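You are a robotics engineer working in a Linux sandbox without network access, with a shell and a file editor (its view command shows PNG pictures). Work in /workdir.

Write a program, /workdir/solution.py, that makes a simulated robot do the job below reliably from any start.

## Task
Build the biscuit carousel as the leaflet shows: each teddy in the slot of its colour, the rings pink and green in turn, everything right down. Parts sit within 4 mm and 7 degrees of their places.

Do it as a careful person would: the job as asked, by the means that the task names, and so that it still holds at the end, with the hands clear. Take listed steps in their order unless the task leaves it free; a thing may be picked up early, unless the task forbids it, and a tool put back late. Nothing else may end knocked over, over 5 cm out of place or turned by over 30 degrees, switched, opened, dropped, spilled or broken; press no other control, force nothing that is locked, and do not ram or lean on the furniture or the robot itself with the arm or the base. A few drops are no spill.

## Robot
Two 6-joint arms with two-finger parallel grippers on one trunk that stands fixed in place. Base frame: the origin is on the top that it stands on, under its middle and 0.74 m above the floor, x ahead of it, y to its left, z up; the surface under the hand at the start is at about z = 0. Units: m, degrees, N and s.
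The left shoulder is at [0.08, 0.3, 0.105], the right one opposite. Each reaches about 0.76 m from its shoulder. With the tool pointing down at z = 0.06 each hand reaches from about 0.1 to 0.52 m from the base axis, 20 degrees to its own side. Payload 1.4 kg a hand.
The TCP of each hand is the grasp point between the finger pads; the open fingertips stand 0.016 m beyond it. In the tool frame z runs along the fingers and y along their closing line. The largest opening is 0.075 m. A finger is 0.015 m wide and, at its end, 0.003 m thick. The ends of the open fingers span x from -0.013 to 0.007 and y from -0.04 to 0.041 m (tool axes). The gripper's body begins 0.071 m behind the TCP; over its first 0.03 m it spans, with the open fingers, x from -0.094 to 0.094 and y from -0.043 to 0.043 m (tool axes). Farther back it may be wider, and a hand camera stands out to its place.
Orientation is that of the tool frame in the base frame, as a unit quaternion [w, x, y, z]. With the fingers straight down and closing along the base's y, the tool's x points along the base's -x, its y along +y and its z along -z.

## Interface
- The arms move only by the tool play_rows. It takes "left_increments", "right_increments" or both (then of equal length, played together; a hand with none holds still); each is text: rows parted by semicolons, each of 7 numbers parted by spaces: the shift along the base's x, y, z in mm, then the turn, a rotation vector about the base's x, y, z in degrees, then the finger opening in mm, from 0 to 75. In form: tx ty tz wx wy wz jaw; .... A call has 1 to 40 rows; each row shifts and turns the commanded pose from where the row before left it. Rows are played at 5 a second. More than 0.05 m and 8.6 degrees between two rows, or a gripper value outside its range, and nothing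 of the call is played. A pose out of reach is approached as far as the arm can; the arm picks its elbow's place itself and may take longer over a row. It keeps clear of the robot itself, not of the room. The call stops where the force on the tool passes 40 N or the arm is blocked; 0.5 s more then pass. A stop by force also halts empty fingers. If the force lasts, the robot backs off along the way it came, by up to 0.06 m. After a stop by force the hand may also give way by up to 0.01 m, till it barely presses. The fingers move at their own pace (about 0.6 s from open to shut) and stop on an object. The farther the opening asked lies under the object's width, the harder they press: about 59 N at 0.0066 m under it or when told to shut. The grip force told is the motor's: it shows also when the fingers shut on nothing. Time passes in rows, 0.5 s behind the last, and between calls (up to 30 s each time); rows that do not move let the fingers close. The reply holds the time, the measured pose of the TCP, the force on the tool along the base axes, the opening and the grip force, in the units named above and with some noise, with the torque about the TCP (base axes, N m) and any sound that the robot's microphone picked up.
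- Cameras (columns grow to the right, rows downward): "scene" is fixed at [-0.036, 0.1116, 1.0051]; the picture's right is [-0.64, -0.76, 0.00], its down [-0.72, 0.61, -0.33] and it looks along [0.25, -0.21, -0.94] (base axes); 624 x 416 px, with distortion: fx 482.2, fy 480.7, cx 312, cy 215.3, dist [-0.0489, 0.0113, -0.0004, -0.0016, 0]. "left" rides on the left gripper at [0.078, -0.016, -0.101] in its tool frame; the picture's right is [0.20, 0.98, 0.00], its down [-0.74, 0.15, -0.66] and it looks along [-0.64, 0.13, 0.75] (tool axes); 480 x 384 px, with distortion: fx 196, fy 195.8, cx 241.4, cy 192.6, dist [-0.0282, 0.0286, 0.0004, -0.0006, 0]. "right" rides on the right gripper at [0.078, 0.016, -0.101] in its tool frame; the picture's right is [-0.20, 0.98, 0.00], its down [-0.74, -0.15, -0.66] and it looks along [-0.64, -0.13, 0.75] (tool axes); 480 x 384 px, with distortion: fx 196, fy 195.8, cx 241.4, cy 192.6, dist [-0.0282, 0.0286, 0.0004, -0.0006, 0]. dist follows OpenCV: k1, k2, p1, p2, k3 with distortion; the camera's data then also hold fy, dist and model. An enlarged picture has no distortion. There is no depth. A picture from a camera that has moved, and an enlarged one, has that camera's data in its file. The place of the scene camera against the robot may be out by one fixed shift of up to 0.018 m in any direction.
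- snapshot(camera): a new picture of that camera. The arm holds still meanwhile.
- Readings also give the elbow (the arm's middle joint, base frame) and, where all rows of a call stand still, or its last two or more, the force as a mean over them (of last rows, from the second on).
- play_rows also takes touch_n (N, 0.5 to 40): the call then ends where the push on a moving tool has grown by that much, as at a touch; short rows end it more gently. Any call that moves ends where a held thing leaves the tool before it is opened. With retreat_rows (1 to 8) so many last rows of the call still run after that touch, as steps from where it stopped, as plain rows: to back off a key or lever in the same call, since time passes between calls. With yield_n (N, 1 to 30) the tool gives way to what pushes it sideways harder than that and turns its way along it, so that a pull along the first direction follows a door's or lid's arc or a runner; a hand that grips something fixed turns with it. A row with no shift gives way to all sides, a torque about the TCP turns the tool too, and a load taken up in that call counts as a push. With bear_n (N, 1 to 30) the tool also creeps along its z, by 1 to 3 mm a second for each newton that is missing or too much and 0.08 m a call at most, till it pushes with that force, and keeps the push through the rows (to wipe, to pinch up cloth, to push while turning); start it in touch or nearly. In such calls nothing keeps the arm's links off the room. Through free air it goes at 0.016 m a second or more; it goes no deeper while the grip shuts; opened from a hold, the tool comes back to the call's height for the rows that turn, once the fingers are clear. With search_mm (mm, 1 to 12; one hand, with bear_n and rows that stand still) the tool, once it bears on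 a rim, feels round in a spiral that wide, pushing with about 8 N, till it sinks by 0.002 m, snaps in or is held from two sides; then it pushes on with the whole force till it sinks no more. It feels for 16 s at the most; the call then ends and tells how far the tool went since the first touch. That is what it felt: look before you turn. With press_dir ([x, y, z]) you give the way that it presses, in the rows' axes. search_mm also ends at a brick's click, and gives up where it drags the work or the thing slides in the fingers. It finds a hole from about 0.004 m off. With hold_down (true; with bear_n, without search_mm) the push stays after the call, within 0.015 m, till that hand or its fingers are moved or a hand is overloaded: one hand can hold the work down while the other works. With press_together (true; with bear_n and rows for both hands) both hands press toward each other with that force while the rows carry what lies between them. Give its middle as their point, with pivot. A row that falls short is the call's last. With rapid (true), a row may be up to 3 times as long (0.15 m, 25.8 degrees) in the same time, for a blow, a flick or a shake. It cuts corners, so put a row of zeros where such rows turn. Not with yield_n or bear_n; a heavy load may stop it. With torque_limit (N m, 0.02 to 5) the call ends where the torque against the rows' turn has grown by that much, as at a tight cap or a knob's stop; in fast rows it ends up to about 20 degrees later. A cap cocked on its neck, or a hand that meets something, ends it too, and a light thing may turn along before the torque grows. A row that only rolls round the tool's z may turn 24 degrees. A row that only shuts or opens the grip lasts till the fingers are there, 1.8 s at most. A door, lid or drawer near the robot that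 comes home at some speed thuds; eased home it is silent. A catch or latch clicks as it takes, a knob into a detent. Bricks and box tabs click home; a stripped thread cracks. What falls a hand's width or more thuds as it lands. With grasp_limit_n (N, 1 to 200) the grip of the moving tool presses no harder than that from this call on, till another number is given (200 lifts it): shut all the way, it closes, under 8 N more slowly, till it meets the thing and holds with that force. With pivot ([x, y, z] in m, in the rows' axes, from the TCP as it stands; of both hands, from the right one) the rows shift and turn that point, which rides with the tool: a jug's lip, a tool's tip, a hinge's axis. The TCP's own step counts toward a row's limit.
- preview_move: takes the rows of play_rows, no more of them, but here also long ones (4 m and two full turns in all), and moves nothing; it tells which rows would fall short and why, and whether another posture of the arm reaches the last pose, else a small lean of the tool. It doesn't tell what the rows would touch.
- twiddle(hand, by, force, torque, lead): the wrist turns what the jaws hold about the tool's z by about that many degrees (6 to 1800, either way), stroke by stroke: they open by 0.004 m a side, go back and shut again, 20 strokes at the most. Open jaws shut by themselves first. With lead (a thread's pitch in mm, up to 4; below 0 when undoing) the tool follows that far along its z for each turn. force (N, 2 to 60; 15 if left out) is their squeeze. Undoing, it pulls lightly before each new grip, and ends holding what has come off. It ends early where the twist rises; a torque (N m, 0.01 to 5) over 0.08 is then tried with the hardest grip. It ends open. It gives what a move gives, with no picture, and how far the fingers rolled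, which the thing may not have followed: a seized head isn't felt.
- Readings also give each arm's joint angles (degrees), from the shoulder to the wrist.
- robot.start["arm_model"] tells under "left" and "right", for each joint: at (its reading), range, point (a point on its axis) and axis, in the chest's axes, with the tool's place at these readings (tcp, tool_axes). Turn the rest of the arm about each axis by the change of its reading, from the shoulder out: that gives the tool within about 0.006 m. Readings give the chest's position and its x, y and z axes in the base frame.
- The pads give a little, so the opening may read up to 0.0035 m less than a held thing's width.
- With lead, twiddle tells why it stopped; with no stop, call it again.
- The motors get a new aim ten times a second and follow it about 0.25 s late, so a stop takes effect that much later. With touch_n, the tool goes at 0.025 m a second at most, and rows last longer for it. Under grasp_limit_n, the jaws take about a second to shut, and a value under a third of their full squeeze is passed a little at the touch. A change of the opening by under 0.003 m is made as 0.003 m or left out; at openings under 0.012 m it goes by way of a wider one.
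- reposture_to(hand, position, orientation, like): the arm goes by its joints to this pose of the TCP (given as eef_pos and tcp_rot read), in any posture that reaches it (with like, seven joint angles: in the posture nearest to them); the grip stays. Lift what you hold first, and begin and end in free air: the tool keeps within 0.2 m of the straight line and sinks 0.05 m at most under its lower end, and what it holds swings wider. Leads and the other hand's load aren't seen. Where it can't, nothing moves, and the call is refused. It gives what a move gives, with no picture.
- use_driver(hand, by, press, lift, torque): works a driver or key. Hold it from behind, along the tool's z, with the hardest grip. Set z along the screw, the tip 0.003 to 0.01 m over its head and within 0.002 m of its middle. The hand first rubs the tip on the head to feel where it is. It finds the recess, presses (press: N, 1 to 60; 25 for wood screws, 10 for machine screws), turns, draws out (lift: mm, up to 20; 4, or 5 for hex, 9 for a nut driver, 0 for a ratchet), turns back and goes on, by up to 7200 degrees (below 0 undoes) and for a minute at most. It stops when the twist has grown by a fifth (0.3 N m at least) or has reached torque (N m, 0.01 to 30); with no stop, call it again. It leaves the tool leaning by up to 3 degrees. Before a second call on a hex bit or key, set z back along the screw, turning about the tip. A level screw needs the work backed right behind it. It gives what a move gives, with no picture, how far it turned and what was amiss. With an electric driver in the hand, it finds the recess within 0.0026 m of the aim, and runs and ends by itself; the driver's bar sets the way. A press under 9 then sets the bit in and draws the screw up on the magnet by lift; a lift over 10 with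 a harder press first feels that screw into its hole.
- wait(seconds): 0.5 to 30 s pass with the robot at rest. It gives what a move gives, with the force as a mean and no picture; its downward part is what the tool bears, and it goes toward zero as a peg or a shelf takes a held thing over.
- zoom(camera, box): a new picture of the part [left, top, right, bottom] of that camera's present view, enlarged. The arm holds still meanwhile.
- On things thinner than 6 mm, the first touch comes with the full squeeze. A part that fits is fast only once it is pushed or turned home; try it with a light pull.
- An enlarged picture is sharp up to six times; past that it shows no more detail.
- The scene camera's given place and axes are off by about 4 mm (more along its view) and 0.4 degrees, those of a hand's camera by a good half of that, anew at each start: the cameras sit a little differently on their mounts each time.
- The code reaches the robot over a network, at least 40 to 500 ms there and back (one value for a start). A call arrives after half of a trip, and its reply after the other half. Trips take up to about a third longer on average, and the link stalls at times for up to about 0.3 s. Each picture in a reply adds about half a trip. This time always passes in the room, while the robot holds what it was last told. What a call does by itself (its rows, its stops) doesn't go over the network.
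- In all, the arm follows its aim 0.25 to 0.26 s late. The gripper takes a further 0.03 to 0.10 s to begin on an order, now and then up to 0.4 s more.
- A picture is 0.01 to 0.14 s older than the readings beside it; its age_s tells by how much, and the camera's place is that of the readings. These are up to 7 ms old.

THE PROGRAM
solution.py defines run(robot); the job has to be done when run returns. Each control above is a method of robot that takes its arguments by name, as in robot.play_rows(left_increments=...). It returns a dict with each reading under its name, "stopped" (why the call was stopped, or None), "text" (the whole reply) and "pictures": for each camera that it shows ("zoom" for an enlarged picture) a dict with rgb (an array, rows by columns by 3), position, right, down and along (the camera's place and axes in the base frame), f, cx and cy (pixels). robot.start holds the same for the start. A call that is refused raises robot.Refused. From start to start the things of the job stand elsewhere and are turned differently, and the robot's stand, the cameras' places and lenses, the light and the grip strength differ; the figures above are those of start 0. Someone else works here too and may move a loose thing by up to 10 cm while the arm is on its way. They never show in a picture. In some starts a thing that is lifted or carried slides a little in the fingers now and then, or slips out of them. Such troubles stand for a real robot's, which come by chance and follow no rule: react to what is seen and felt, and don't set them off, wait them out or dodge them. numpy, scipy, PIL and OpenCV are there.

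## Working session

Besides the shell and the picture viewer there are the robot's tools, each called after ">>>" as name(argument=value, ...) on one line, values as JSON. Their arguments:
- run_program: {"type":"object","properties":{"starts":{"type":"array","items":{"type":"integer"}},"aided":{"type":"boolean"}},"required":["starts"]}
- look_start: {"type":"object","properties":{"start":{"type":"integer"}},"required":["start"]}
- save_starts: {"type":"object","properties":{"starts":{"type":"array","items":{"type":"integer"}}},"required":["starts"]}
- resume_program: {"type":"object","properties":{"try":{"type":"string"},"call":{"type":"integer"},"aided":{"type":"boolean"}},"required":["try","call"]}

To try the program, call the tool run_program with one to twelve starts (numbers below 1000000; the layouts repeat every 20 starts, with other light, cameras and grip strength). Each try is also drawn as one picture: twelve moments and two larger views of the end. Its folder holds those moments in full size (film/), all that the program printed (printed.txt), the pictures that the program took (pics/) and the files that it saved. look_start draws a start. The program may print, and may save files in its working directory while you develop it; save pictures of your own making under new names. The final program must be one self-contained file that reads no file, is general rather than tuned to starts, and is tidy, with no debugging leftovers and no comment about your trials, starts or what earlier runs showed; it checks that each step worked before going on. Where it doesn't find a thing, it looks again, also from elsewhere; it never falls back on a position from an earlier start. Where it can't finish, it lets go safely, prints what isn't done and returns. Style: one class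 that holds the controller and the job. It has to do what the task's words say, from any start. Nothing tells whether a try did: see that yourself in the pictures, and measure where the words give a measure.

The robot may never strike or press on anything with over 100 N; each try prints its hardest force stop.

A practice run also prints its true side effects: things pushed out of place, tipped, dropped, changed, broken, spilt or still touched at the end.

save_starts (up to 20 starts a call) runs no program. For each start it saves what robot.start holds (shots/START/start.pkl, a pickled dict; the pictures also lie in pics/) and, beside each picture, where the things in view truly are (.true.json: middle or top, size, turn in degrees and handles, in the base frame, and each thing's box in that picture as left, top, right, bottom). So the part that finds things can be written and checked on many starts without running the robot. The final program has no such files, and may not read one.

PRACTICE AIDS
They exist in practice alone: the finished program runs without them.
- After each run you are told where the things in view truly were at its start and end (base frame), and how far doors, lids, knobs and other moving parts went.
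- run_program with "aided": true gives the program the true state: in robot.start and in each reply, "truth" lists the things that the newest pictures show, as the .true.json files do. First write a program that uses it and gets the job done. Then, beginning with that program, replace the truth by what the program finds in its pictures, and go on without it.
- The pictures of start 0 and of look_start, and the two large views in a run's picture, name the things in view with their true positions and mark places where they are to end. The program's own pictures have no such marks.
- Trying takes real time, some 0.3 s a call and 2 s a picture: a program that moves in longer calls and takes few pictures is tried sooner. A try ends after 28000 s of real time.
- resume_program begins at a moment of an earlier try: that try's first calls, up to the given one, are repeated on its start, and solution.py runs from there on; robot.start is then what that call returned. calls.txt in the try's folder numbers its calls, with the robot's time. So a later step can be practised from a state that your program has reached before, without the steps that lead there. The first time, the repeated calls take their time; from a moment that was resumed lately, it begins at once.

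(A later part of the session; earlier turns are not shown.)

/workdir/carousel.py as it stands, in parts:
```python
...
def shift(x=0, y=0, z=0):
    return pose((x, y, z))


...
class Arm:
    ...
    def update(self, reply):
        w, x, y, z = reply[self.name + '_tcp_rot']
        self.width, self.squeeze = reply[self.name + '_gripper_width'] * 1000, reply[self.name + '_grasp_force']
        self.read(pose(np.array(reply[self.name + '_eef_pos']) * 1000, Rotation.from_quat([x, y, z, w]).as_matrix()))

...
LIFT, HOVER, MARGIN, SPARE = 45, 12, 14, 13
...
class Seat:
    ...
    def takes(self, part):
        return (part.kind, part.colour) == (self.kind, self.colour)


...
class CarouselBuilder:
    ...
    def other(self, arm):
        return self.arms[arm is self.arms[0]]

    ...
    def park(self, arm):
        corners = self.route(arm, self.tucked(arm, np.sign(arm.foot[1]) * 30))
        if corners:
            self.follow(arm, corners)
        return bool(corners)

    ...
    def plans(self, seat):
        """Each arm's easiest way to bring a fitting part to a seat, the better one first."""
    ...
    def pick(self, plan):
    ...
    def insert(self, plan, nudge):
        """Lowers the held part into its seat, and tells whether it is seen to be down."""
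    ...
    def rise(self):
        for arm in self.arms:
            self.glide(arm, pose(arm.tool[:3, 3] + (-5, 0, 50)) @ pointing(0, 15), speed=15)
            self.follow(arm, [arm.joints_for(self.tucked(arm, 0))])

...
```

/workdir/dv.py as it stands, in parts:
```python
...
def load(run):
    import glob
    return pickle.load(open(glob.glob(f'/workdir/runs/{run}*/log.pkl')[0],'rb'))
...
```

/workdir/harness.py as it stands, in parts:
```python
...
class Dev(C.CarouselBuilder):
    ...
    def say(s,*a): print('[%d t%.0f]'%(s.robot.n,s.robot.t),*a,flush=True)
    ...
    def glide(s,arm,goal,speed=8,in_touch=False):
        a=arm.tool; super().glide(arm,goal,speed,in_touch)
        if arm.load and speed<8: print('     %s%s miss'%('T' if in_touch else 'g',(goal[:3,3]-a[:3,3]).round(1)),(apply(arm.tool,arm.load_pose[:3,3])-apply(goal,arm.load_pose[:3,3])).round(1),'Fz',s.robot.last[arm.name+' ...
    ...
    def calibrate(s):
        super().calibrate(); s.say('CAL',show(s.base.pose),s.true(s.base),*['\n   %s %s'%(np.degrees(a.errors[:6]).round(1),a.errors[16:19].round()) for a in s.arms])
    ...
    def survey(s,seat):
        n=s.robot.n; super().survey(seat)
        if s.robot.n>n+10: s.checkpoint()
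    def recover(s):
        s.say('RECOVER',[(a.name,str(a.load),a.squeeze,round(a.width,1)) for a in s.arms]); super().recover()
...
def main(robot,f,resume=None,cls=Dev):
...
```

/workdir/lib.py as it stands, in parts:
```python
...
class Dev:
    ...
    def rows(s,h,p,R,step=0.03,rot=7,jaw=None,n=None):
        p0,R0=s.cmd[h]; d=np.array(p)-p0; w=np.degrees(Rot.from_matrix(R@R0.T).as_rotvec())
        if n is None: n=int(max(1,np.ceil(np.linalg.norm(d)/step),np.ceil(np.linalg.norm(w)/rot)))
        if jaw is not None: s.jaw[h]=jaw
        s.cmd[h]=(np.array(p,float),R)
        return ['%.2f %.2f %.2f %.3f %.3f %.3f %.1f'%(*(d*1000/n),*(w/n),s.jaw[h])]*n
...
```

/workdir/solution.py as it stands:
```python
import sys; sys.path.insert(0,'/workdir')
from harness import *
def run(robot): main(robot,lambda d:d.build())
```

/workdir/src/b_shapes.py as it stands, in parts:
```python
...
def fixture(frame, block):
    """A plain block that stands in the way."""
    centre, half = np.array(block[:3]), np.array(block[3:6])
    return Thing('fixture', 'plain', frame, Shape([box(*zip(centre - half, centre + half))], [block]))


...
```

>>> run_program(starts=[0,1,2,3,5,6,7,8], aided=true)

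```text
start 0: the program ran to its end; ended at 627 s after 330 calls; force stops 0; side effects: cr ring1 broken; picture: runs/031_start0/film.png
truly, at the start (base frame, m): carousel base middle [0.342, -0.109, 0.065], turned -89.0 degrees; carousel teddy middle [0.351, 0.125, 0.042], turned -90.0 degrees; striped sugar pole middle [0.419, 0.248, 0.067], turned -90.0 degrees; meringue middle [0.22, -0.274, 0.017], turned -89.0 degrees; carousel teddy middle [0.351, 0.245, 0.042], turned -90.0 degrees; striped sugar pole middle [0.416, 0.203, 0.067], turned -90.0 degrees; meringue middle [0.221, -0.324, 0.017], turned -89.0 degrees; carousel teddy middle [0.351, 0.065, 0.042], turned -90.0 degrees; striped sugar pole middle [0.416, 0.155, 0.067], turned -90.0 degrees; meringue middle [0.222, -0.374, 0.017], turned -89.0 degrees; carousel teddy middle [0.351, 0.185, 0.042], turned -90.0 degrees; striped sugar pole middle [0.416, 0.107, 0.067], turned -90.0 degrees; ring biscuit middle [0.239, 0.288, 0.014], turned -178.0 degrees; ring biscuit middle [0.281, 0.155, 0.016], turned -90.0 degrees; ring biscuit middle [0.279, 0.061, 0.016], turned 14.0 degrees; ring biscuit middle [0.069, 0.151, 0.008], turned -159.0 degrees
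truly, at the end (base frame, m): carousel base middle [0.342, -0.108, 0.065], turned -89.0 degrees; carousel teddy middle [0.351, 0.125, 0.042], turned -90.0 degrees; striped sugar pole middle [0.42, 0.248, 0.067], turned -90.0 degrees; meringue middle [0.22, -0.274, 0.017], turned -89.0 degrees; carousel teddy middle [0.351, 0.245, 0.042], turned -90.0 degrees; striped sugar pole middle [0.416, 0.203, 0.067], turned -90.0 degrees; meringue middle [0.221, -0.324, 0.017], turned -89.0 degrees; carousel teddy middle [0.351, 0.065, 0.042], turned -90.0 degrees; striped sugar pole middle [0.416, 0.155, 0.067], turned -90.0 degrees; meringue middle [0.222, -0.374, 0.017], turned -89.0 degrees; carousel teddy middle [0.351, 0.185, 0.042], turned -90.0 degrees; striped sugar pole middle [0.416, 0.107, 0.067], turned -90.0 degrees; meringue middle [0.223, -0.424, 0.017], turned -89.0 degrees; ring biscuit middle [0.239, 0.288, 0.014], turned -178.0 degrees; ring biscuit middle [0.279, 0.153, 0.016], turned -90.0 degrees; ring biscuit middle [0.279, 0.061, 0.016], turned 14.0 degrees
placed 1 retries 6 real 808

start 1: the program ran to its end; ended at 736 s after 351 calls; force stops 0; side effects: cr ring1 broken; picture: runs/031_start1/film.png
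truly, at the start (base frame, m): carousel base middle [0.368, -0.104, 0.065], turned -92.0 degrees; carousel teddy middle [0.401, 0.125, 0.042], turned -90.0 degrees; striped sugar pole middle [0.466, 0.251, 0.067], turned -90.0 degrees; meringue middle [0.268, -0.263, 0.017], turned -94.0 degrees; carousel teddy middle [0.401, 0.245, 0.042], turned -90.0 degrees; striped sugar pole middle [0.466, 0.203, 0.067], turned -90.0 degrees; meringue middle [0.264, -0.313, 0.017], turned -94.0 degrees; carousel teddy middle [0.401, 0.065, 0.042], turned -90.0 degrees; striped sugar pole middle [0.466, 0.155, 0.067], turned -90.0 degrees; carousel teddy middle [0.401, 0.185, 0.042], turned -90.0 degrees; striped sugar pole middle [0.466, 0.107, 0.067], turned -90.0 degrees; ring biscuit middle [0.295, 0.272, 0.016], turned 142.0 degrees; ring biscuit middle [0.331, 0.155, 0.016], turned -90.0 degrees; ring biscuit middle [0.331, 0.073, 0.016], turned -90.0 degrees; ring biscuit middle [0.174, 0.253, 0.008], turned 7.0 degrees; ring biscuit middle [0.241, 0.1, 0.016], turned -99.0 degrees
truly, at the end (base frame, m): carousel base middle [0.367, -0.105, 0.065], turned -92.0 degrees; carousel teddy middle [0.401, 0.125, 0.042], turned -90.0 degrees; striped sugar pole middle [0.466, 0.251, 0.067], turned -90.0 degrees; meringue middle [0.268, -0.263, 0.017], turned -94.0 degrees; carousel teddy middle [0.401, 0.245, 0.042], turned -90.0 degrees; striped sugar pole middle [0.466, 0.203, 0.067], turned -90.0 degrees; meringue middle [0.264, -0.313, 0.017], turned -94.0 degrees; carousel teddy middle [0.401, 0.065, 0.042], turned -90.0 degrees; striped sugar pole middle [0.466, 0.155, 0.067], turned -90.0 degrees; meringue middle [0.26, -0.363, 0.017], turned -94.0 degrees;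 carousel teddy middle [0.401, 0.185, 0.042], turned -90.0 degrees; striped sugar pole middle [0.466, 0.107, 0.067], turned -90.0 degrees; meringue middle [0.256, -0.413, 0.017], turned -94.0 degrees; ring biscuit middle [0.295, 0.272, 0.016], turned 142.0 degrees; ring biscuit middle [0.329, 0.153, 0.016], turned -91.0 degrees; ring biscuit middle [0.331, 0.073, 0.016], turned -90.0 degrees
placed 1 retries 6 real 881

start 2: the program ran to its end; ended at 1400 s after 724 calls; force stops 0; side effects: cr ring2 broken; picture: runs/031_start2/film.png
truly, at the start (base frame, m): carousel base middle [0.352, -0.26, 0.065], turned -92.0 degrees; carousel teddy middle [0.401, -0.034, 0.042], turned -91.0 degrees; striped sugar pole middle [0.468, 0.091, 0.067], turned -91.0 degrees; meringue middle [0.243, -0.431, 0.017], turned -89.0 degrees; carousel teddy middle [0.403, 0.086, 0.042], turned -91.0 degrees; striped sugar pole middle [0.467, 0.043, 0.067], turned -91.0 degrees; meringue middle [0.244, -0.481, 0.017], turned -89.0 degrees; carousel teddy middle [0.401, -0.094, 0.042], turned -91.0 degrees; striped sugar pole middle [0.467, -0.005, 0.067], turned -91.0 degrees; meringue middle [0.245, -0.531, 0.017], turned -89.0 degrees; carousel teddy middle [0.402, 0.026, 0.042], turned -91.0 degrees; striped sugar pole middle [0.466, -0.053, 0.067], turned -91.0 degrees; meringue middle [0.246, -0.581, 0.017], turned -89.0 degrees; ring biscuit middle [0.342, 0.089, 0.016], turned -10.0 degrees; ring biscuit middle [0.332, -0.003, 0.016], turned -91.0 degrees; ring biscuit middle [0.311, -0.104, 0.016], turned -86.0 degrees
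truly, at the end (base frame, m): carousel base middle [0.379, -0.244, 0.065], turned -91.0 degrees; carousel teddy middle [0.402, -0.034, 0.042], turned -91.0 degrees; striped sugar pole middle [0.468, 0.091, 0.067], turned -91.0 degrees; carousel teddy middle [0.403, 0.086, 0.042], turned -91.0 degrees; striped sugar pole middle [0.467, 0.043, 0.067], turned -91.0 degrees; meringue middle [0.244, -0.481, 0.017], turned -89.0 degrees; carousel teddy middle [0.401, -0.094, 0.042], turned -91.0 degrees; striped sugar pole middle [0.467, -0.005, 0.067], turned -91.0 degrees; meringue middle [0.245, -0.531, 0.017], turned -89.0 degrees; carousel teddy middle [0.402, 0.026, 0.042], turned -91.0 degrees; striped sugar pole middle [0.466, -0.053, 0.067], turned -91.0 degrees; meringue middle [0.246, -0.581, 0.017], turned -89.0 degrees; ring biscuit middle [0.379, -0.243, 0.084], turned -4.0 degrees; ring biscuit middle [0.379, -0.243, 0.1], turned -122.0 degrees; ring biscuit middle [0.38, -0.244, 0.052], turned 36.0 degrees; ring biscuit middle [0.38, -0.244, 0.036], turned -114.0 degrees
placed 3 retries 11 real 1813

start 3: the program ran to its end; ended at 1112 s after 479 calls; force stops 0; side effects: cr ring0 broken; cr ring1 broken; cr ring3 broken; cr ring4 broken; picture: runs/031_start3/film.png
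truly, at the start (base frame, m): carousel base middle [0.301, -0.105, 0.065], turned -84.0 degrees; carousel teddy middle [0.348, 0.131, 0.042], turned -89.0 degrees; striped sugar pole middle [0.412, 0.257, 0.067], turned -89.0 degrees; meringue middle [0.22, -0.271, 0.017], turned -90.0 degrees; carousel teddy middle [0.347, 0.251, 0.042], turned -89.0 degrees; striped sugar pole middle [0.412, 0.209, 0.067], turned -89.0 degrees; meringue middle [0.22, -0.321, 0.017], turned -90.0 degrees; carousel teddy middle [0.348, 0.071, 0.042], turned -89.0 degrees; striped sugar pole middle [0.412, 0.161, 0.067], turned -89.0 degrees; carousel teddy middle [0.347, 0.191, 0.042], turned -89.0 degrees; striped sugar pole middle [0.413, 0.113, 0.067], turned -89.0 degrees; ring biscuit middle [0.291, 0.27, 0.016], turned -26.0 degrees; ring biscuit middle [0.277, 0.16, 0.016], turned -89.0 degrees; ring biscuit middle [0.261, 0.045, 0.016], turned -7.0 degrees; ring biscuit middle [0.188, 0.207, 0.016], turned -46.0 degrees; ring biscuit middle [0.149, 0.054, 0.008], turned -37.0 degrees
truly, at the end (base frame, m): carousel base middle [0.3, -0.105, 0.065], turned -84.0 degrees; carousel teddy middle [0.348, 0.128, 0.042], turned -90.0 degrees; striped sugar pole middle [0.415, 0.252, 0.067], turned -90.0 degrees; meringue middle [0.22, -0.271, 0.017], turned -90.0 degrees; carousel teddy middle [0.348, 0.248, 0.042], turned -90.0 degrees; striped sugar pole middle [0.415, 0.204, 0.067], turned -90.0 degrees; meringue middle [0.22, -0.321, 0.017], turned -90.0 degrees; carousel teddy middle [0.349, 0.068, 0.042], turned -90.0 degrees; striped sugar pole middle [0.413, 0.158, 0.067], turned -90.0 degrees; meringue middle [0.22, -0.371, 0.017], turned -90.0 degrees; carousel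 teddy middle [0.348, 0.188, 0.042], turned -90.0 degrees; striped sugar pole middle [0.415, 0.108, 0.067], turned -90.0 degrees; meringue middle [0.22, -0.421, 0.017], turned -90.0 degrees; ring biscuit middle [0.286, 0.291, 0.013], turned -27.0 degrees; ring biscuit middle [0.279, 0.159, 0.016], turned -90.0 degrees; ring biscuit middle [0.3, -0.105, 0.036], turned -32.0 degrees
placed 2 retries 9 real 1198

start 5: the program ran to its end; ended at 1854 s after 1076 calls; force stops 0; side effects: cr teddy0 broken; cr teddy1 broken; cr ring4 broken; picture: runs/031_start5/film.png
truly, at the start (base frame, m): carousel base middle [0.352, 0.008, 0.065], turned -90.0 degrees; carousel teddy middle [0.401, 0.225, 0.042], turned -90.0 degrees; striped sugar pole middle [0.466, 0.351, 0.067], turned -90.0 degrees; meringue middle [0.275, -0.152, 0.017], turned -94.0 degrees; carousel teddy middle [0.401, 0.345, 0.042], turned -90.0 degrees; striped sugar pole middle [0.466, 0.303, 0.067], turned -90.0 degrees; meringue middle [0.271, -0.202, 0.017], turned -94.0 degrees; carousel teddy middle [0.401, 0.165, 0.042], turned -90.0 degrees; striped sugar pole middle [0.466, 0.255, 0.067], turned -90.0 degrees; meringue middle [0.267, -0.252, 0.017], turned -94.0 degrees; carousel teddy middle [0.401, 0.285, 0.042], turned -90.0 degrees; striped sugar pole middle [0.466, 0.207, 0.067], turned -90.0 degrees; meringue middle [0.263, -0.302, 0.017], turned -94.0 degrees; ring biscuit middle [0.331, 0.337, 0.016], turned -90.0 degrees; ring biscuit middle [0.331, 0.255, 0.016], turned -90.0 degrees; ring biscuit middle [0.331, 0.173, 0.016], turned -90.0 degrees
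truly, at the end (base frame, m): carousel base middle [0.346, 0.007, 0.065], turned -88.0 degrees; carousel teddy middle [0.288, 0.004, 0.047], turned -89.0 degrees; striped sugar pole middle [0.392, -0.032, 0.067], turned -149.0 degrees; meringue middle [0.275, -0.152, 0.017], turned -94.0 degrees; carousel teddy middle [0.347, -0.051, 0.047], turned 180.0 degrees; striped sugar pole middle [0.385, 0.052, 0.067], turned -146.0 degrees; meringue middle [0.316, 0.037, 0.13], turned -13.0 degrees; carousel teddy middle [0.404, 0.008, 0.047], turned -88.0 degrees; striped sugar pole middle [0.3, 0.045, 0.067], turned -148.0 degrees; meringue middle [0.267, -0.252, 0.017], turned -94.0 degrees; carousel teddy middle [0.344, 0.065, 0.047], turned 2.0 degrees; striped sugar pole middle [0.307, -0.039, 0.067], turned -121.0 degrees; meringue middle [0.263, -0.302, 0.017], turned -94.0 degrees; ring biscuit middle [0.347, 0.006, 0.068], turned -132.0 degrees; ring biscuit middle [0.347, 0.006, 0.052], turned -132.0 degrees; ring biscuit middle [0.347, 0.006, 0.036], turned -148.0 degrees
placed 14 retries 13 real 2608

start 6: the program ran to its end; ended at 2032 s after 957 calls; force stops 0; side effects: cr teddy0 broken; cr teddy3 broken; cr ring2 broken; cr ring3 broken; picture: runs/031_start6/film.png
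truly, at the start (base frame, m): carousel base middle [0.358, -0.052, 0.065], turned -95.0 degrees; carousel teddy middle [0.401, 0.175, 0.042], turned -90.0 degrees; striped sugar pole middle [0.466, 0.301, 0.067], turned -90.0 degrees; meringue middle [0.267, -0.222, 0.017], turned -93.0 degrees; carousel teddy middle [0.401, 0.295, 0.042], turned -90.0 degrees; striped sugar pole middle [0.466, 0.253, 0.067], turned -90.0 degrees; meringue middle [0.265, -0.272, 0.017], turned -93.0 degrees; carousel teddy middle [0.401, 0.115, 0.042], turned -90.0 degrees; striped sugar pole middle [0.466, 0.205, 0.067], turned -90.0 degrees; meringue middle [0.262, -0.322, 0.017], turned -93.0 degrees; carousel teddy middle [0.401, 0.235, 0.042], turned -90.0 degrees; striped sugar pole middle [0.466, 0.157, 0.067], turned -90.0 degrees; meringue middle [0.259, -0.372, 0.017], turned -93.0 degrees; ring biscuit middle [0.331, 0.287, 0.016], turned -90.0 degrees; ring biscuit middle [0.331, 0.205, 0.016], turned -90.0 degrees; ring biscuit middle [0.333, 0.101, 0.016], turned 30.0 degrees
truly, at the end (base frame, m): carousel base middle [0.358, -0.051, 0.065], turned -95.0 degrees; carousel teddy middle [0.401, 0.176, 0.042], turned -90.0 degrees; striped sugar pole middle [0.466, 0.301, 0.067], turned -90.0 degrees; meringue middle [0.267, -0.222, 0.017], turned -93.0 degrees; carousel teddy middle [0.353, -0.109, 0.047], turned 175.0 degrees; striped sugar pole middle [0.466, 0.253, 0.067], turned -90.0 degrees; meringue middle [0.265, -0.272, 0.017], turned -93.0 degrees; carousel teddy middle [0.415, -0.056, 0.047], turned -96.0 degrees; striped sugar pole middle [0.466, 0.205, 0.067], turned -90.0 degrees; meringue middle [0.262, -0.322, 0.017], turned -93.0 degrees;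 carousel teddy middle [0.363, 0.007, 0.047], turned -8.0 degrees; striped sugar pole middle [0.466, 0.157, 0.067], turned -90.0 degrees; meringue middle [0.259, -0.372, 0.017], turned -93.0 degrees; ring biscuit middle [0.358, -0.052, 0.068], turned -140.0 degrees; ring biscuit middle [0.358, -0.052, 0.052], turned -139.0 degrees; ring biscuit middle [0.359, -0.051, 0.1], turned 48.0 degrees
placed 8 retries 13 real 2070

start 7: the program ran to its end; ended at 1548 s after 888 calls; force stops 0; side effects: cr pole0 is still touched; picture: runs/031_start7/film.png
truly, at the start (base frame, m): carousel base middle [0.307, -0.137, 0.065], turned -90.0 degrees; carousel teddy middle [0.351, 0.075, 0.042], turned -90.0 degrees; striped sugar pole middle [0.416, 0.201, 0.067], turned -90.0 degrees; meringue middle [0.23, -0.31, 0.017], turned -90.0 degrees; carousel teddy middle [0.351, 0.195, 0.042], turned -90.0 degrees; striped sugar pole middle [0.416, 0.153, 0.067], turned -90.0 degrees; carousel teddy middle [0.351, 0.015, 0.042], turned -90.0 degrees; striped sugar pole middle [0.416, 0.105, 0.067], turned -90.0 degrees; carousel teddy middle [0.351, 0.135, 0.042], turned -90.0 degrees; striped sugar pole middle [0.416, 0.057, 0.067], turned -90.0 degrees; meringue middle [0.229, -0.46, 0.017], turned -90.0 degrees; ring biscuit middle [0.349, 0.301, 0.008], turned 128.0 degrees; ring biscuit middle [0.281, 0.105, 0.016], turned -90.0 degrees; ring biscuit middle [0.281, 0.023, 0.016], turned -90.0 degrees; ring biscuit middle [0.136, 0.179, 0.008], turned -121.0 degrees; ring biscuit middle [0.183, 0.044, 0.015], turned 175.0 degrees
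truly, at the end (base frame, m): carousel base middle [0.305, -0.135, 0.065], turned -87.0 degrees; carousel teddy middle [0.25, -0.137, 0.047], turned -87.0 degrees; striped sugar pole middle [0.344, -0.092, 0.137], turned -117.0 degrees; meringue middle [0.23, -0.31, 0.017], turned -90.0 degrees; carousel teddy middle [0.308, -0.193, 0.047], turned -176.0 degrees; striped sugar pole middle [0.416, 0.153, 0.067], turned -90.0 degrees; meringue middle [0.23, -0.36, 0.017], turned -90.0 degrees; carousel teddy middle [0.369, -0.132, 0.047], turned -87.0 degrees; striped sugar pole middle [0.416, 0.105, 0.067], turned -90.0 degrees; meringue middle [0.23, -0.41, 0.017], turned -90.0 degrees; carousel teddy middle [0.302, -0.077, 0.047], turned 3.0 degrees; striped sugar pole middle [0.352, -0.178, 0.067], turned -87.0 degrees; meringue middle [0.229, -0.46, 0.017], turned -90.0 degrees; ring biscuit middle [0.306, -0.135, 0.1], turned 61.0 degrees; ring biscuit middle [0.306, -0.135, 0.052], turned -147.0 degrees; ring biscuit middle [0.306, -0.135, 0.068], turned -58.0 degrees
placed 10 retries 7 real 2621

start 8: the program ran to its end; ended at 2536 s after 1642 calls; force stops 0; side effects: cr teddy0 broken; cr kiss0 broken; cr ring2 broken; picture: runs/031_start8/film.png
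truly, at the start (base frame, m): carousel base middle [0.349, 0.044, 0.065], turned -89.0 degrees; carousel teddy middle [0.353, 0.275, 0.042], turned -88.0 degrees; striped sugar pole middle [0.414, 0.403, 0.067], turned -88.0 degrees; meringue middle [0.223, -0.109, 0.017], turned -90.0 degrees; carousel teddy middle [0.35, 0.395, 0.042], turned -88.0 degrees; striped sugar pole middle [0.416, 0.355, 0.067], turned -88.0 degrees; meringue middle [0.223, -0.159, 0.017], turned -90.0 degrees; carousel teddy middle [0.355, 0.215, 0.042], turned -88.0 degrees; striped sugar pole middle [0.417, 0.307, 0.067], turned -88.0 degrees; meringue middle [0.223, -0.209, 0.017], turned -90.0 degrees; carousel teddy middle [0.351, 0.335, 0.042], turned -88.0 degrees; striped sugar pole middle [0.422, 0.256, 0.067], turned -88.0 degrees; ring biscuit middle [0.28, 0.385, 0.016], turned -88.0 degrees; ring biscuit middle [0.282, 0.303, 0.016], turned -88.0 degrees; ring biscuit middle [0.273, 0.197, 0.016], turned 20.0 degrees; ring biscuit middle [0.218, 0.342, 0.016], turned -88.0 degrees
truly, at the end (base frame, m): carousel base middle [0.347, 0.043, 0.065], turned -89.0 degrees; carousel teddy middle [0.289, 0.041, 0.047], turned -88.0 degrees; striped sugar pole middle [0.303, 0.002, 0.067], turned -151.0 degrees; meringue middle [0.391, 0.087, 0.133], turned -2.0 degrees; carousel teddy middle [0.349, -0.017, 0.047], turned -179.0 degrees; striped sugar pole middle [0.391, 0.084, 0.067], turned -148.0 degrees; meringue middle [0.386, -0.003, 0.129], turned -62.0 degrees; carousel teddy middle [0.405, 0.045, 0.047], turned -87.0 degrees; striped sugar pole middle [0.389, 0.0, 0.067], turned -134.0 degrees; meringue middle [0.301, 0.004, 0.129], turned -5.0 degrees; carousel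 teddy middle [0.346, 0.101, 0.047], turned -180.0 degrees; striped sugar pole middle [0.306, 0.086, 0.067], turned -116.0 degrees; meringue middle [0.223, -0.259, 0.017], turned -90.0 degrees; ring biscuit middle [0.347, 0.044, 0.068], turned -131.0 degrees; ring biscuit middle [0.347, 0.044, 0.084], turned -131.0 degrees; ring biscuit middle [0.347, 0.044, 0.036], turned -71.0 degrees
placed 17 retries 15 real 3051
```

```bash
cd /workdir; for s in 0 1 2 3 5 6 7 8; do echo "== $s"; grep -E "Trying again|Error|STOPPED|SOUND|SHORT" runs/031_start$s/dev.txt | cut -c1-130 | uniq -c; done
```

```text
== 0
      1    STOPPED stopped in row 2 (left hand): the held thing left the tool; the commanded pose is now the measured one
      6 Trying again: the fingers did not meet the green ring.
== 1
      2    STOPPED stopped in row 2 (left hand): the held thing left the tool; the commanded pose is now the measured one
      6 Trying again: the fingers did not meet the green ring.
== 2
      1 Trying again: the pink ring is not where it was.
      1    STOPPED stopped in row 2 (right hand): the held thing left the tool; the commanded pose is now the measured one
      1 Trying again: the fingers did not meet the pink ring.
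      1    STOPPED stopped in row 2 (right hand): the held thing left the tool; the commanded pose is now the measured one
      1 Trying again: the fingers did not meet the pink ring.
      1    STOPPED stopped in row 1 (right hand): the held thing left the tool; the commanded pose is now the measured one
      1 Trying again: the right arm stopped: stopped in row 1 (right hand): the held thing left the tool; the commanded pose is now the me
      1 Trying again: the pink ring has left the fingers.
      3 Trying again: the green ring does not go in.
      1    STOPPED stopped in row 6 (right hand): the held thing left the tool; the commanded pose is now the measured one
      1 Trying again: the right arm stopped: stopped in row 6 (right hand): the held thing left the tool; the commanded pose is now the me
      2 Trying again: no arm can bring a green ring to its seat.
== 3
      1    STOPPED stopped in row 2 (right hand): the held thing left the tool; the commanded pose is now the measured one
      1 Trying again: the fingers did not meet the pink ring.
      2    STOPPED stopped in row 2 (left hand): the held thing left the tool; the commanded pose is now the measured one
      1 Trying again: the green ring has left the fingers.
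      1    STOPPED stopped in row 2 (right hand): the held thing left the tool; the commanded pose is now the measured one
      1 Trying again: the green ring has left the fingers.
      2 Trying again: the fingers did not meet the pink ring.
      1    STOPPED stopped in row 1 (left hand): the held thing left the tool; the commanded pose is now the measured one
      1 Trying again: the left arm stopped: stopped in row 1 (left hand): the held thing left the tool; the commanded pose is now the meas
      1    STOPPED stopped in row 2 (left hand): the held thing left the tool; the commanded pose is now the measured one
      3 Trying again: the fingers did not meet the pink ring.
== 5
      1    STOPPED stopped in row 2 (left hand): the held thing left the tool; the commanded pose is now the measured one
      1 Trying again: the fingers did not meet the pink ring.
      2    STOPPED stopped in row 2 (left hand): the held thing left the tool; the commanded pose is now the measured one
      1 Trying again: the fingers did not meet the pink ring.
      1    STOPPED stopped in row 1 (left hand): the held thing left the tool; the commanded pose is now the measured one
      1 Trying again: the left arm stopped: stopped in row 1 (left hand): the held thing left the tool; the commanded pose is now the meas
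      1 Trying again: the green teddy does not go in.
      1    STOPPED stopped in row 2 (left hand): the held thing left the tool; the commanded pose is now the measured one
      3 Trying again: the pink teddy lies otherwise in the fingers than planned.
      1    STOPPED stopped in row 2 (left hand): the held thing left the tool; the commanded pose is now the measured one
      1 Trying again: the right arm did not get where it was sent.
      1 Trying again: no arm can bring a pale meringue to its seat.
      4 Trying again: the right arm did not get where it was sent.
== 6
      1    STOPPED stopped in row 1 (left hand): the held thing left the tool; the commanded pose is now the measured one
      1 Trying again: the left arm stopped: stopped in row 1 (left hand): the held thing left the tool; the commanded pose is now the meas
      1    STOPPED stopped in row 2 (right hand): the held thing left the tool; the commanded pose is now the measured one
      1    STOPPED stopped in row 2 (left hand): the held thing left the tool; the commanded pose is now the measured one
      1 Trying again: the fingers did not meet the green ring.
      2 Trying again: the fingers did not meet the pink ring.
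      1    STOPPED stopped in row 2 (right hand): the held thing left the tool; the commanded pose is now the measured one
      1 Trying again: the purple teddy has left the fingers.
      1    STOPPED stopped in row 1 (left hand): the held thing left the tool; the commanded pose is now the measured one
      1 Trying again: the left arm stopped: stopped in row 1 (left hand): the held thing left the tool; the commanded pose is now the meas
      1    STOPPED stopped in row 2 (left hand): the held thing left the tool; the commanded pose is now the measured one
      1 Trying again: the left arm stopped: stopped in row 2 (left hand): the held thing left the tool; the commanded pose is now the meas
      1    STOPPED stopped in row 2 (left hand): the held thing left the tool; the commanded pose is now the measured one
      1 Trying again: the pink teddy has left the fingers.
      2    STOPPED stopped in row 2 (left hand): the held thing left the tool; the commanded pose is now the measured one
      1 Trying again: the fingers did not meet the pink teddy.
      4 Trying again: no arm can bring a pink teddy to its seat.
== 7
      1    STOPPED stopped in row 2 (right hand): the held thing left the tool; the commanded pose is now the measured one
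      1 Trying again: the purple teddy has left the fingers.
      2    STOPPED stopped in row 2 (right hand): the held thing left the tool; the commanded pose is now the measured one
      2 Trying again: the red pole does not go in.
      1 Trying again: the red pole lies otherwise in the fingers than planned.
      3 Trying again: the red pole does not go in.
== 8
      1    STOPPED stopped in row 2 (left hand): the held thing left the tool; the commanded pose is now the measured one
      1 Trying again: the pink ring has left the fingers.
      1    STOPPED stopped in row 2 (left hand): the held thing left the tool; the commanded pose is now the measured one
      1 Trying again: the fingers did not meet the green ring.
      1    STOPPED stopped in row 1 (left hand): the held thing left the tool; the commanded pose is now the measured one
      1 Trying again: the left arm stopped: stopped in row 1 (left hand): the held thing left the tool; the commanded pose is now the meas
      1    STOPPED stopped in row 2 (left hand): the held thing left the tool; the commanded pose is now the measured one
      1 Trying again: the pink teddy lies otherwise in the fingers than planned.
     11 Trying again: no arm can bring a pale meringue to its seat.
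```

```bash
cd /workdir; export OMP_NUM_THREADS=1 OPENBLAS_NUM_THREADS=1; cat > grips.py <<'E'
import dv,sys,numpy as np
def seqs(L):
    cur=[];out=[]
    for n,e in enumerate(L['log'],1):
        ok=False
        if e['name']=='play_rows':
            k=[k for k in e['kw'] if 'incr' in k][0]; s=k.split('_')[0]; rows=np.array([[float(x) for x in r.split()] for r in e['kw'][k].split(';')]); r=e['r']
            if len(rows)>=2 and not abs(rows[:,:6]).any(): cur.append((n,s,rows[-1,6],r[s+'_gripper_width']*1000,r[s+'_grasp_force'],bool(r['stopped']),r['time_s'])); ok=True
        if not ok and cur: out.append(cur); cur=[]
    return out
if __name__=='__main__':
  for run in sys.argv[2:]:
    L=dv.load(run); print(run)
    for c in seqs(L)[:int(sys.argv[1])]: print(c[0][0],c[0][1][0],' '.join('%.1f>%.1f/%.0f%s'%(x[2],x[3],x[4],'S'*x[5]) for x in c))
E
python3 grips.py 4 031_start0 031_start1; python3 grips.py 12 031_start5 031_start7
```

```text
031_start0
117 l 42.8>43.1/0 42.0>42.3/0 41.2>41.2/0 40.5>39.8/10
150 l 42.8>42.6/1 42.0>42.3/4 41.2>42.0/5 40.5>40.3/0S 39.7>39.2/0 38.9>39.2/0 38.1>38.1/1 37.4>37.5/3 36.6>37.5/5
182 r 42.8>42.8/0 42.0>41.4/0 41.2>41.4/0 40.5>40.3/0 39.7>40.3/0 38.9>38.6/0 38.1>38.1/1 37.4>37.5/4 36.6>37.5/4
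216 r 42.8>43.1/0 42.0>42.3/0 41.2>41.4/0 40.5>40.3/0 39.7>39.2/0 38.9>39.2/0 38.1>37.8/0 37.4>37.8/0 36.6>36.7/0
031_start1
120 r 42.8>42.6/0 42.0>42.3/3 41.2>42.0/4 40.5>41.5/8
155 l 42.8>42.9/0 42.0>42.3/3 41.2>41.5/0S 40.5>40.3/0 39.7>39.1/0 38.9>39.1/0 38.1>38.3/2 37.4>38.0/4 36.6>36.8/4S
186 l 42.8>42.9/0 42.0>42.3/0 41.2>41.2/0 40.5>40.3/0 39.7>39.4/0 38.9>39.4/0 38.1>38.6/0 37.4>36.8/0 36.6>36.8/0
217 l 42.8>42.9/0 42.0>41.8/0 41.2>40.9/0 40.5>40.9/0 39.7>40.0/0 38.9>38.9/0 38.1>38.0/0 37.4>37.4/1 36.6>37.1/3
031_start5
118 l 42.8>43.0/0 42.0>41.9/0 41.2>41.0/0 40.5>41.0/0 39.7>39.8/0 38.9>39.5/4 38.1>38.1/0S 37.4>37.1/0 36.6>37.1/0
148 l 42.8>42.9/0 42.0>41.9/0 41.2>41.3/1 40.5>41.0/4 39.7>40.8/5 38.9>40.3/9
183 l 42.8>42.6/1 42.0>42.2/4 41.2>42.2/5 40.5>41.8/9
217 l 42.8>42.9/0 42.0>42.4/3 41.2>42.2/5 40.5>41.8/8
253 l 42.8>42.7/0 42.0>41.8/0 41.2>41.1/2 40.5>41.0/3 39.7>39.8/0S 38.9>38.9/0 38.1>37.8/0 37.4>37.8/0 36.6>36.5/13
291 l 42.8>43.4/0 42.0>41.8/0 41.2>41.8/1 40.5>38.9/4S 39.7>40.0/0 38.9>39.0/0 38.1>38.4/0 37.4>37.8/4 36.6>37.6/4
355 l 42.8>43.0/0 42.0>41.8/0 41.2>41.8/0 40.5>40.6/0 39.7>39.7/0 38.9>38.6/0 38.1>38.6/0 37.4>37.0/11
394 l 10.8>10.9/0 9.8>9.9/1 8.8>9.8/10
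426 l 10.8>11.0/0 9.8>9.9/3 8.8>9.8/10
458 l 36.8>37.1/3 35.8>35.4/50
482 l 10.8>11.0/0 9.8>10.1/1 8.8>9.8/9
606 l 36.8>37.1/2 35.8>34.6/4S 34.8>35.7/0 33.8>33.8/1 32.8>33.4/4 31.8>33.3/7 30.8>33.0/10
031_start7
108 l 42.8>42.8/0 42.0>42.3/2 41.2>42.0/4 40.5>41.3/12
143 l 42.8>43.3/0 42.0>41.6/10
178 r 42.8>42.8/1 42.0>41.6/10
268 r 42.8>42.9/0 42.0>41.9/0 41.2>41.1/2 40.5>40.0/10
306 l 42.8>42.5/1 42.0>41.9/2 41.2>41.9/5 40.5>41.6/7 39.7>41.1/12
342 r 10.8>11.1/0 9.8>9.9/3 8.8>7.3/45S
367 r 36.8>36.3/10
400 r 10.8>11.3/0 9.8>9.9/3 8.8>12.2/0S 7.8>8.8/0 6.8>7.2/38
439 l 10.8>11.1/0 9.8>10.1/1 8.8>9.7/7 7.8>9.1/13
471 l 10.8>10.9/0 9.8>10.1/1 8.8>9.7/8 7.8>9.4/15
506 r 9.8>9.5/0 8.8>8.8/0 7.8>8.5/4S 6.8>8.3/13
545 l 9.8>9.7/0 8.8>9.4/0 7.8>8.5/5 6.8>8.3/9 5.8>7.8/39
```

```bash
cd /workdir; export OMP_NUM_THREADS=1 OPENBLAS_NUM_THREADS=1; cat > grips2.py <<'E'
import dv,sys,numpy as np,grips,pickle
R=[]
for s in (0,1,2,3,5,6,7,8):
    L=dv.load('031_start%d'%s)
    for c in grips.seqs(L):
        for x in c:
            n=x[0]; p=L['log'][n-2]['r']; a=x[1]
            if a+'_gripper_width' in p: R.append((s,n,p[a+'_gripper_width']*1000,p[a+'_grasp_force'],x[2],x[3],x[4],x[5],x[6]-p['time_s']))
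R=np.array(R); pickle.dump(R,open('/tmp/grips.pkl','wb'))
E
python3 grips2.py; python3 - <<'E'
import pickle,numpy as np
np.set_printoptions(precision=1,suppress=True,linewidth=150)
R=pickle.load(open('/tmp/grips.pkl','rb')); print(len(R))
big=R[:,4]>13
free=(R[:,6]<0.6)&(R[:,7]==0)&(R[:,3]<0.6)
print('free big err',np.percentile((R[:,5]-R[:,4])[free&big],[0,1,5,25,50,75,95,99,100]),'dt',np.percentile(R[free&big,8],[0,5,25,50,75,95,100]))
print('free small err',np.percentile((R[:,5]-R[:,4])[free&~big],[0,5,25,50,75,95,100]),'dt',np.percentile(R[free&~big,8],[0,5,25,50,75,95,100]))
print('start n prevw prevF cmd w F stop dt')
print(R[(R[:,7]>0)|(R[:,6]>16)])
E
```

```text
571
free big err [-0.7 -0.6 -0.5 -0.2  0.   0.2  0.5  0.6  0.6] dt [1.  1.1 1.2 1.4 1.6 1.8 6.3]
free small err [-0.7 -0.5 -0.1  0.1  0.3  0.9  1. ] dt [1.  1.  1.2 1.3 1.5 2.8 5.8]
start n prevw prevF cmd w F stop dt
[[  0.  153.   42.    4.7  40.5  40.3   0.    1.    1.6]
 [  1.  157.   42.3   2.7  41.2  41.5   0.    1.    1.7]
 [  1.  163.   38.    4.   36.6  36.8   4.2   1.    1.8]
 [  2.  139.   40.1   0.   38.9  39.1   0.    1.    1.3]
 [  2.  168.   42.5   1.6  41.2  41.3   0.1   1.    1.4]
 [  2.  280.   38.9   3.7  37.4  37.7  19.    0.    1.1]
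 [  3.  126.   39.3   2.9  38.1  38.2   0.    1.    2. ]
 [  3.  192.   42.4   2.7  41.2  41.5   0.4   1.    1.7]
 [  3.  197.   38.5   2.9  37.4  34.3  37.5   1.    1.6]
 [  3.  225.   40.9   4.1  39.7  35.2  30.7   1.    2. ]
 [  3.  370.   41.7   3.4  40.5  40.5  19.3   0.    1.4]
 [  3.  402.   38.9   4.3  37.4  37.2   0.6   1.    2.7]
 [  5.  124.   39.5   3.5  38.1  38.1   0.1   1.    1.6]
 [  5.  257.   41.    2.8  39.7  39.8   0.2   1.    1.7]
 [  5.  294.   41.8   1.2  40.5  38.9   3.5   1.    1.4]
 [  5.  459.   37.1   2.7  35.8  35.4  49.9   0.    1.1]
 [  5.  607.   37.1   2.2  35.8  34.6   3.6   1.    1.7]
 [  5.  773.    9.    1.    7.8  11.8   0.    1.    1.5]
 [  5.  775.    8.3   7.6   5.8   7.8  17.4   0.    1.4]
 [  5.  811.    9.8   0.1   7.8   7.8  39.1   0.    1.1]
 [  5.  847.    8.3   7.3   5.8   8.   40.6   0.    1.5]
 [  5.  881.    8.3   8.7   5.8   8.2  18.6   0.    1.1]
 [  6.  117.   40.6   4.2  39.7  36.3  36.8   0.    1.3]
 [  6.  150.   40.    0.6  38.9  38.5  12.5   1.    2. ]
 [  6.  260.   41.5   0.1  40.5  40.4   0.1   1.    1.6]
 [  6.  461.    9.7   4.6   8.8   7.   51.    1.    1.7]
 [  6.  518.    9.9   3.6   8.8   8.4  59.    0.    1.3]
 [  6.  556.    7.    3.4   5.8   6.   47.2   0.    2.3]
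 [  6.  626.    9.7   4.5   8.8   7.   52.3   1.    1.7]
 [  6.  647.   37.    2.9  35.8  35.5   0.1   1.    1.7]
 [  6.  651.   33.1   3.5  31.8  41.5   0.    1.    1.9]
 [  7.  344.    9.9   3.    8.8   7.3  45.3   1.    1.8]
 [  7.  402.    9.9   3.3   8.8  12.2   0.1   1.    2.4]
 [  7.  404.    8.8   0.2   6.8   7.2  38.5   0.    1.2]
 [  7.  508.    8.8   0.1   7.8   8.5   3.8   1.    1.6]
 [  7.  549.    8.3   8.8   5.8   7.8  38.7   0.    1.4]
 [  8.  108.   41.8   3.7  40.5  37.4  33.1   1.    1.4]
 [  8.  136.   38.6   3.7  37.4  35.1  38.9   1.    1.4]
 [  8.  268.   42.2   4.2  40.5  41.2  19.4   0.    1. ]
 [  8.  334.    9.9   4.6   8.8   8.4  50.8   0.    1.4]
 [  8.  442.   37.2   2.5  35.8  35.5   0.    1.    2.2]
 [  8.  552.    8.4   8.4   5.8   7.8  39.6   0.    1.5]
 [  8.  586.    8.4   8.    5.8   7.8  37.7   0.    1.4]
 [  8.  620.    8.4   4.    6.8   8.   38.3   0.    1.2]]
```

```bash
cd /workdir; cat runs/030_start3/solution.py | head -60; cat runs/030_start3/dev.txt | grep -v "^\[" | cut -c1-220 | head -40
```

```text
import sys; sys.path.insert(0,'/workdir')
from harness import *
class Done(Exception): pass
class X(Dev):
    def jaw(s,arm,*o,**k):
        arm.opening=o[-1]
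        try: s.send(arm,[(0,0,0,0,0,0,x) for x in o],**k); st=''
        except Trouble: st='!'
        return '%s:%.1f/%.1f%s'%(k.get('grasp_limit_n',round(o[-1],1)),arm.width,arm.squeeze,st)
    def grip(s,arm,part,width):
        out=[]; w=width+(1.5 if part.kind!='meringue' else 0)
        if s.mode=='steps':
            for k in range(12):
                out.append(s.jaw(arm,*[arm.width+3.5]*min(k,1),max(w-0.7*k,0)))
                if arm.squeeze>2.5: break
        else: out.append(s.jaw(arm,w+2))
        out.append('|')
        for n in s.limits:
            out.append(s.jaw(arm,0,grasp_limit_n=n))
        s.jaw(arm,width+SPARE,grasp_limit_n=200); s.say('GRIP',part.kind,s.mode,*out); raise Done
def go(d):
    d.survey(d.seats[0]); big=[10,14,18,22,26,30,35,42,50]
    for kind,mode,limits in [('ring','steps',big),('ring','near',[12,12,18,22,26,30,35]),('ring','near',[7,7,12,18,22,26,30,35]),('meringue','steps',[4,4,6,8,10,12,14,16,19]),('meringue','steps',[6,6,6]),('meringue','near',[5,5,5]),('teddy','near',big),('pole','near',big),('heart','near',big),('roof','near',big)]:
        d.mode,d.limits=mode,limits; part=[p for p in d.loose if p.kind==kind][0]
        seat=[s for s in d.seats if s.takes(part)][0]
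        try:
            p=d.plans(seat)[0]; d.park(d.other(p.arm)); d.pick(p)
        except Done:
            d.glide(p.arm,shift(z=70)@p.arm.tool); d.loose.remove(p.part); d.racks.append(fixture(p.part.pose,p.part.shape.blocks[-1]))
        except (Trouble,IndexError) as e: print(kind,e); d.recover()
def run(robot): main(robot,go,('028_start3',45),X)
   STOPPED stopped in row 1 (right hand): the held thing left the tool; the commanded pose is now the measured one
```

```bash
cd /workdir; grep GRIP runs/030_start3/dev.txt | cut -c1-330; grep -l grasp_limit runs/*/solution.py | tr '\n' ' '; echo; for r in 020 021 022 023; do echo "-- $r"; grep -iE "limit|grip|held" runs/${r}_start4/printed.txt | cut -c1-200 | head -12; done
```

```text
[115 t290] GRIP ring steps 43.5:43.9/0.0 42.8:43.0/0.0 42.1:42.0/0.0 41.4:40.9/0.0 40.7:40.9/0.1 40.0:39.9/0.0 39.3:39.4/3.3 | 10:38.9/8.8 14:38.5/14.5 18:38.5/14.8 22:38.2/20.7 26:37.2/22.6 30:35.8/26.3 35:34.3/30.3 42:31.8/34.3 50:29.5/39.5
[138 t338] GRIP ring near 45.5:46.0/0.0 | 12:41.4/7.8 12:41.4/8.1 18:40.8/16.0 22:40.5/20.5 26:39.4/23.3 30:38.2/25.3 35:36.2/29.4
[159 t379] GRIP ring near 45.5:45.1/0.0 | 7:41.3/6.9 7:41.3/7.2 12:40.9/9.7 18:40.6/14.5 22:40.4/20.5 26:39.4/23.8 30:38.5/26.2 35:36.9/29.2
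[181 t418] GRIP meringue steps 22.7:22.9/2.9 | 4:22.9/2.8 4:22.9/3.3 6:20.6/12.0! 8:18.1/5.4 10:18.1/5.6 12:17.8/9.8 14:17.3/13.1 16:17.3/13.4 19:16.5/14.7
[197 t447] GRIP meringue steps 22.7:22.9/3.0 | 6:19.6/4.3 6:19.8/4.3 6:19.8/4.7
[213 t475] GRIP meringue near 24.7:24.9/0.7 | 5:22.2/7.3 5:22.2/7.3 5:22.2/7.5
[235 t515] GRIP teddy near 13.5:13.2/0.0 | 10:9.7/7.7 14:9.3/14.2 18:9.3/14.5 22:9.2/21.4 26:9.2/21.7 30:9.0/26.8 35:8.5/30.2 42:6.7/55.5 50:5.8/55.8
[257 t562] GRIP pole near 12.5:12.9/0.0 | 10:7.9/38.1 14:7.9/37.3 18:7.9/37.7 22:7.9/37.6 26:7.9/38.2 30:7.9/37.7 35:7.9/38.1 42:7.9/44.6 50:7.9/45.4
[281 t605] GRIP heart near 12.0:11.7/0.0 | 10:9.0/9.2 14:9.0/9.2 18:7.3/30.0 22:7.3/29.5 26:7.3/29.5 30:7.3/30.1 35:6.1/42.3 42:6.0/40.4 50:5.8/40.8
[303 t647] GRIP roof near 46.0:45.9/0.0 | 10:41.8/10.2 14:41.8/10.3 18:41.5/14.3 22:41.1/20.1 26:40.2/23.1 30:39.1/25.7 35:37.8/32.3 42:35.5/35.5 50:33.6/42.4
runs/021_start4/solution.py runs/022_start4/solution.py runs/029_start3/solution.py runs/030_start3/solution.py 
-- 020
left_gripper_width: 0.0745
right_gripper_width: 0.018
-- 021
-- 022
-- 023
[499 t976]  held width 9.0 force 11.3 steps 1
```

```bash
cd /workdir; for r in 021 022; do echo "-- $r"; tail -22 runs/${r}_start4/solution.py | cut -c1-220; cut -c1-200 runs/${r}_start4/printed.txt | head -40; done; ls runs/031_start5 runs/031_start8 | tr '\n' ' '
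```

```text
-- 021
def run(robot):
    for n in (3,5,7):
        r=robot.play_rows(right_increments='0 0 0 0 0 0 0',grasp_limit_n=n); print(n,r['time_s'],r['right_gripper_width'],r['right_grasp_force'],r.get('heard'))
        r=robot.wait(seconds=1); print(n,r['time_s'],r['right_gripper_width'],r['right_grasp_force'],r.get('heard'))
    r=robot.play_rows(right_increments=';'.join(['0 0 8 0 0 0 0']*6)); print(r['time_s'],r['right_gripper_width'],r['right_grasp_force'],r.get('heard'))
3 890.1 0.0176 18.1 None
3 891.8 0.0169 4.8 None
5 892.8 0.0169 4.4 None
5 894.5 0.0169 4.6 None
7 895.5 0.0169 4.8 None
7 897.3 0.0169 5.0 None
899.3 0.0169 4.9 None
-- 022
def run(robot):
    def go(*ws,**k):
        r=robot.play_rows(right_increments=';'.join('0 0 0 0 0 0 %s'%w for w in ws),**k); print(ws,r['time_s'],r['right_gripper_width'],r['right_grasp_force'],r['right_eef_pos'],r.get('heard')); return r
    go(30,grasp_limit_n=200)
    for w in (25,24,23,22,21,20,19.5,19,18.5,18,17.5,17):
        r=go(w+3.2,w)
        r=robot.wait(seconds=0.5); print('     ',r['right_gripper_width'],r['right_grasp_force'])
        if r['right_grasp_force']>4: break
    r=robot.play_rows(right_increments=';'.join(['0 0 8 0 0 0 %s'%w]*6)); print(r['time_s'],r['right_gripper_width'],r['right_grasp_force'],r.get('heard'))
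    p=robot.zoom(camera='right',box=[140,130,340,290])
(30,) 888.6 0.0302 0.0 [0.2614, -0.222, 0.0238] None
(28.2, 25) 889.9 0.0241 0.1 [0.2615, -0.2215, 0.0238] None
      0.0241 0.0
(27.2, 24) 892.9 0.0241 0.1 [0.2614, -0.2215, 0.0237] None
      0.0241 0.0
(26.2, 23) 895.3 0.023 0.1 [0.2613, -0.2215, 0.0236] None
      0.023 0.0
(25.2, 22) 897.8 0.0223 0.0 [0.2608, -0.2212, 0.023] None
      0.0223 0.0
(24.2, 21) 900.2 0.0202 8.4 [0.2612, -0.2215, 0.0229] None
      0.0202 8.5
903.5 0.0202 8.2 None
runs/031_start5: calls.txt dev.txt film film.png log.pkl pics printed.txt solution.py state_1013.pkl state_1036.pkl state_106.pkl state_172.pkl state_205.pkl state_242.pkl state_280.pkl state_340.pkl state_382.pkl state_414.pkl state_43.pkl state_446.pkl state_594.pkl state_759.pkl state_797.pkl state_832.pkl state_866.pkl state_903.pkl state_943.pkl  runs/031_start8: calls.txt dev.txt film film.png log.pkl pics printed.txt solution.py state_1063.pkl state_1135.pkl state_1203.pkl state_1235.pkl state_1302.pkl state_1375.pkl state_1442.pkl state_1511.pkl state_155.pkl state_1573.pkl state_1638.pkl state_220.pkl state_254.pkl state_287.pkl state_319.pkl state_361.pkl state_394.pkl state_429.pkl state_43.pkl state_500.pkl state_537.pkl state_571.pkl state_605.pkl state_639.pkl state_674.pkl state_713.pkl state_782.pkl state_804.pkl state_848.pkl state_916.pkl state_93.pkl state_990.pkl 
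```

```bash
cd /workdir
cat > solution.py <<'E'
import sys; sys.path.insert(0,'/workdir')
from harness import *
class Done(Exception): pass
class X(Dev):
    def jaw(s,arm,o,limit):
        arm.opening=o; t=s.robot.t
        r=s.robot.play_rows(**{arm.name+'_increments':'0 0 0 0 0 0 %.2f'%o},grasp_limit_n=limit); arm.update(r)
        if r['stopped']: arm.command=arm.reading
        return '%.1f/%.0f%s'%(arm.width,arm.squeeze,'!'*bool(r['stopped']))
    def grip(s,arm,part,width):
        out=[]; wide,under,limit=s.variant; w0=None
        for k in range(10):
            s.jaw(arm,width+wide,200); out.append(s.jaw(arm,max(width-under,0),limit)); w0=w0 or arm.width
            if arm.width<width-4: break
        s.jaw(arm,width+SPARE,200); s.say('GRIP',part.kind,width,s.variant,*out); raise Done
def go(d):
    d.rise(); d.calibrate(); d.survey(d.seats[0])
    for kind,variants in [('meringue',[(3,99,2),(3,1.2,3),(13,0.7,200),(3,99,4.5)]),('ring',[(13,99,7),(4,99,7),(4,99,12),(4,5,5),(13,99,3)]),('teddy',[(13,99,10),(4,99,10),(4,99,6),(13,99,15)]),('heart',[(4,99,8)])]:
      for d.variant in variants:
        try:
            part=[p for p in d.loose if p.kind==kind][0]; seat=[s for s in d.seats if s.takes(part)][0]
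            p=d.plans(seat)[0]; d.park(d.other(p.arm)); d.pick(p)
        except Done:
            d.glide(p.arm,shift(z=70)@p.arm.tool); d.loose.remove(p.part); d.racks.append(fixture(p.part.pose,p.part.shape.blocks[-1]))
        except (Trouble,IndexError) as e: print(kind,e); d.recover()
def run(robot): main(robot,go,None,X)
E
```

```text
(no output)
```

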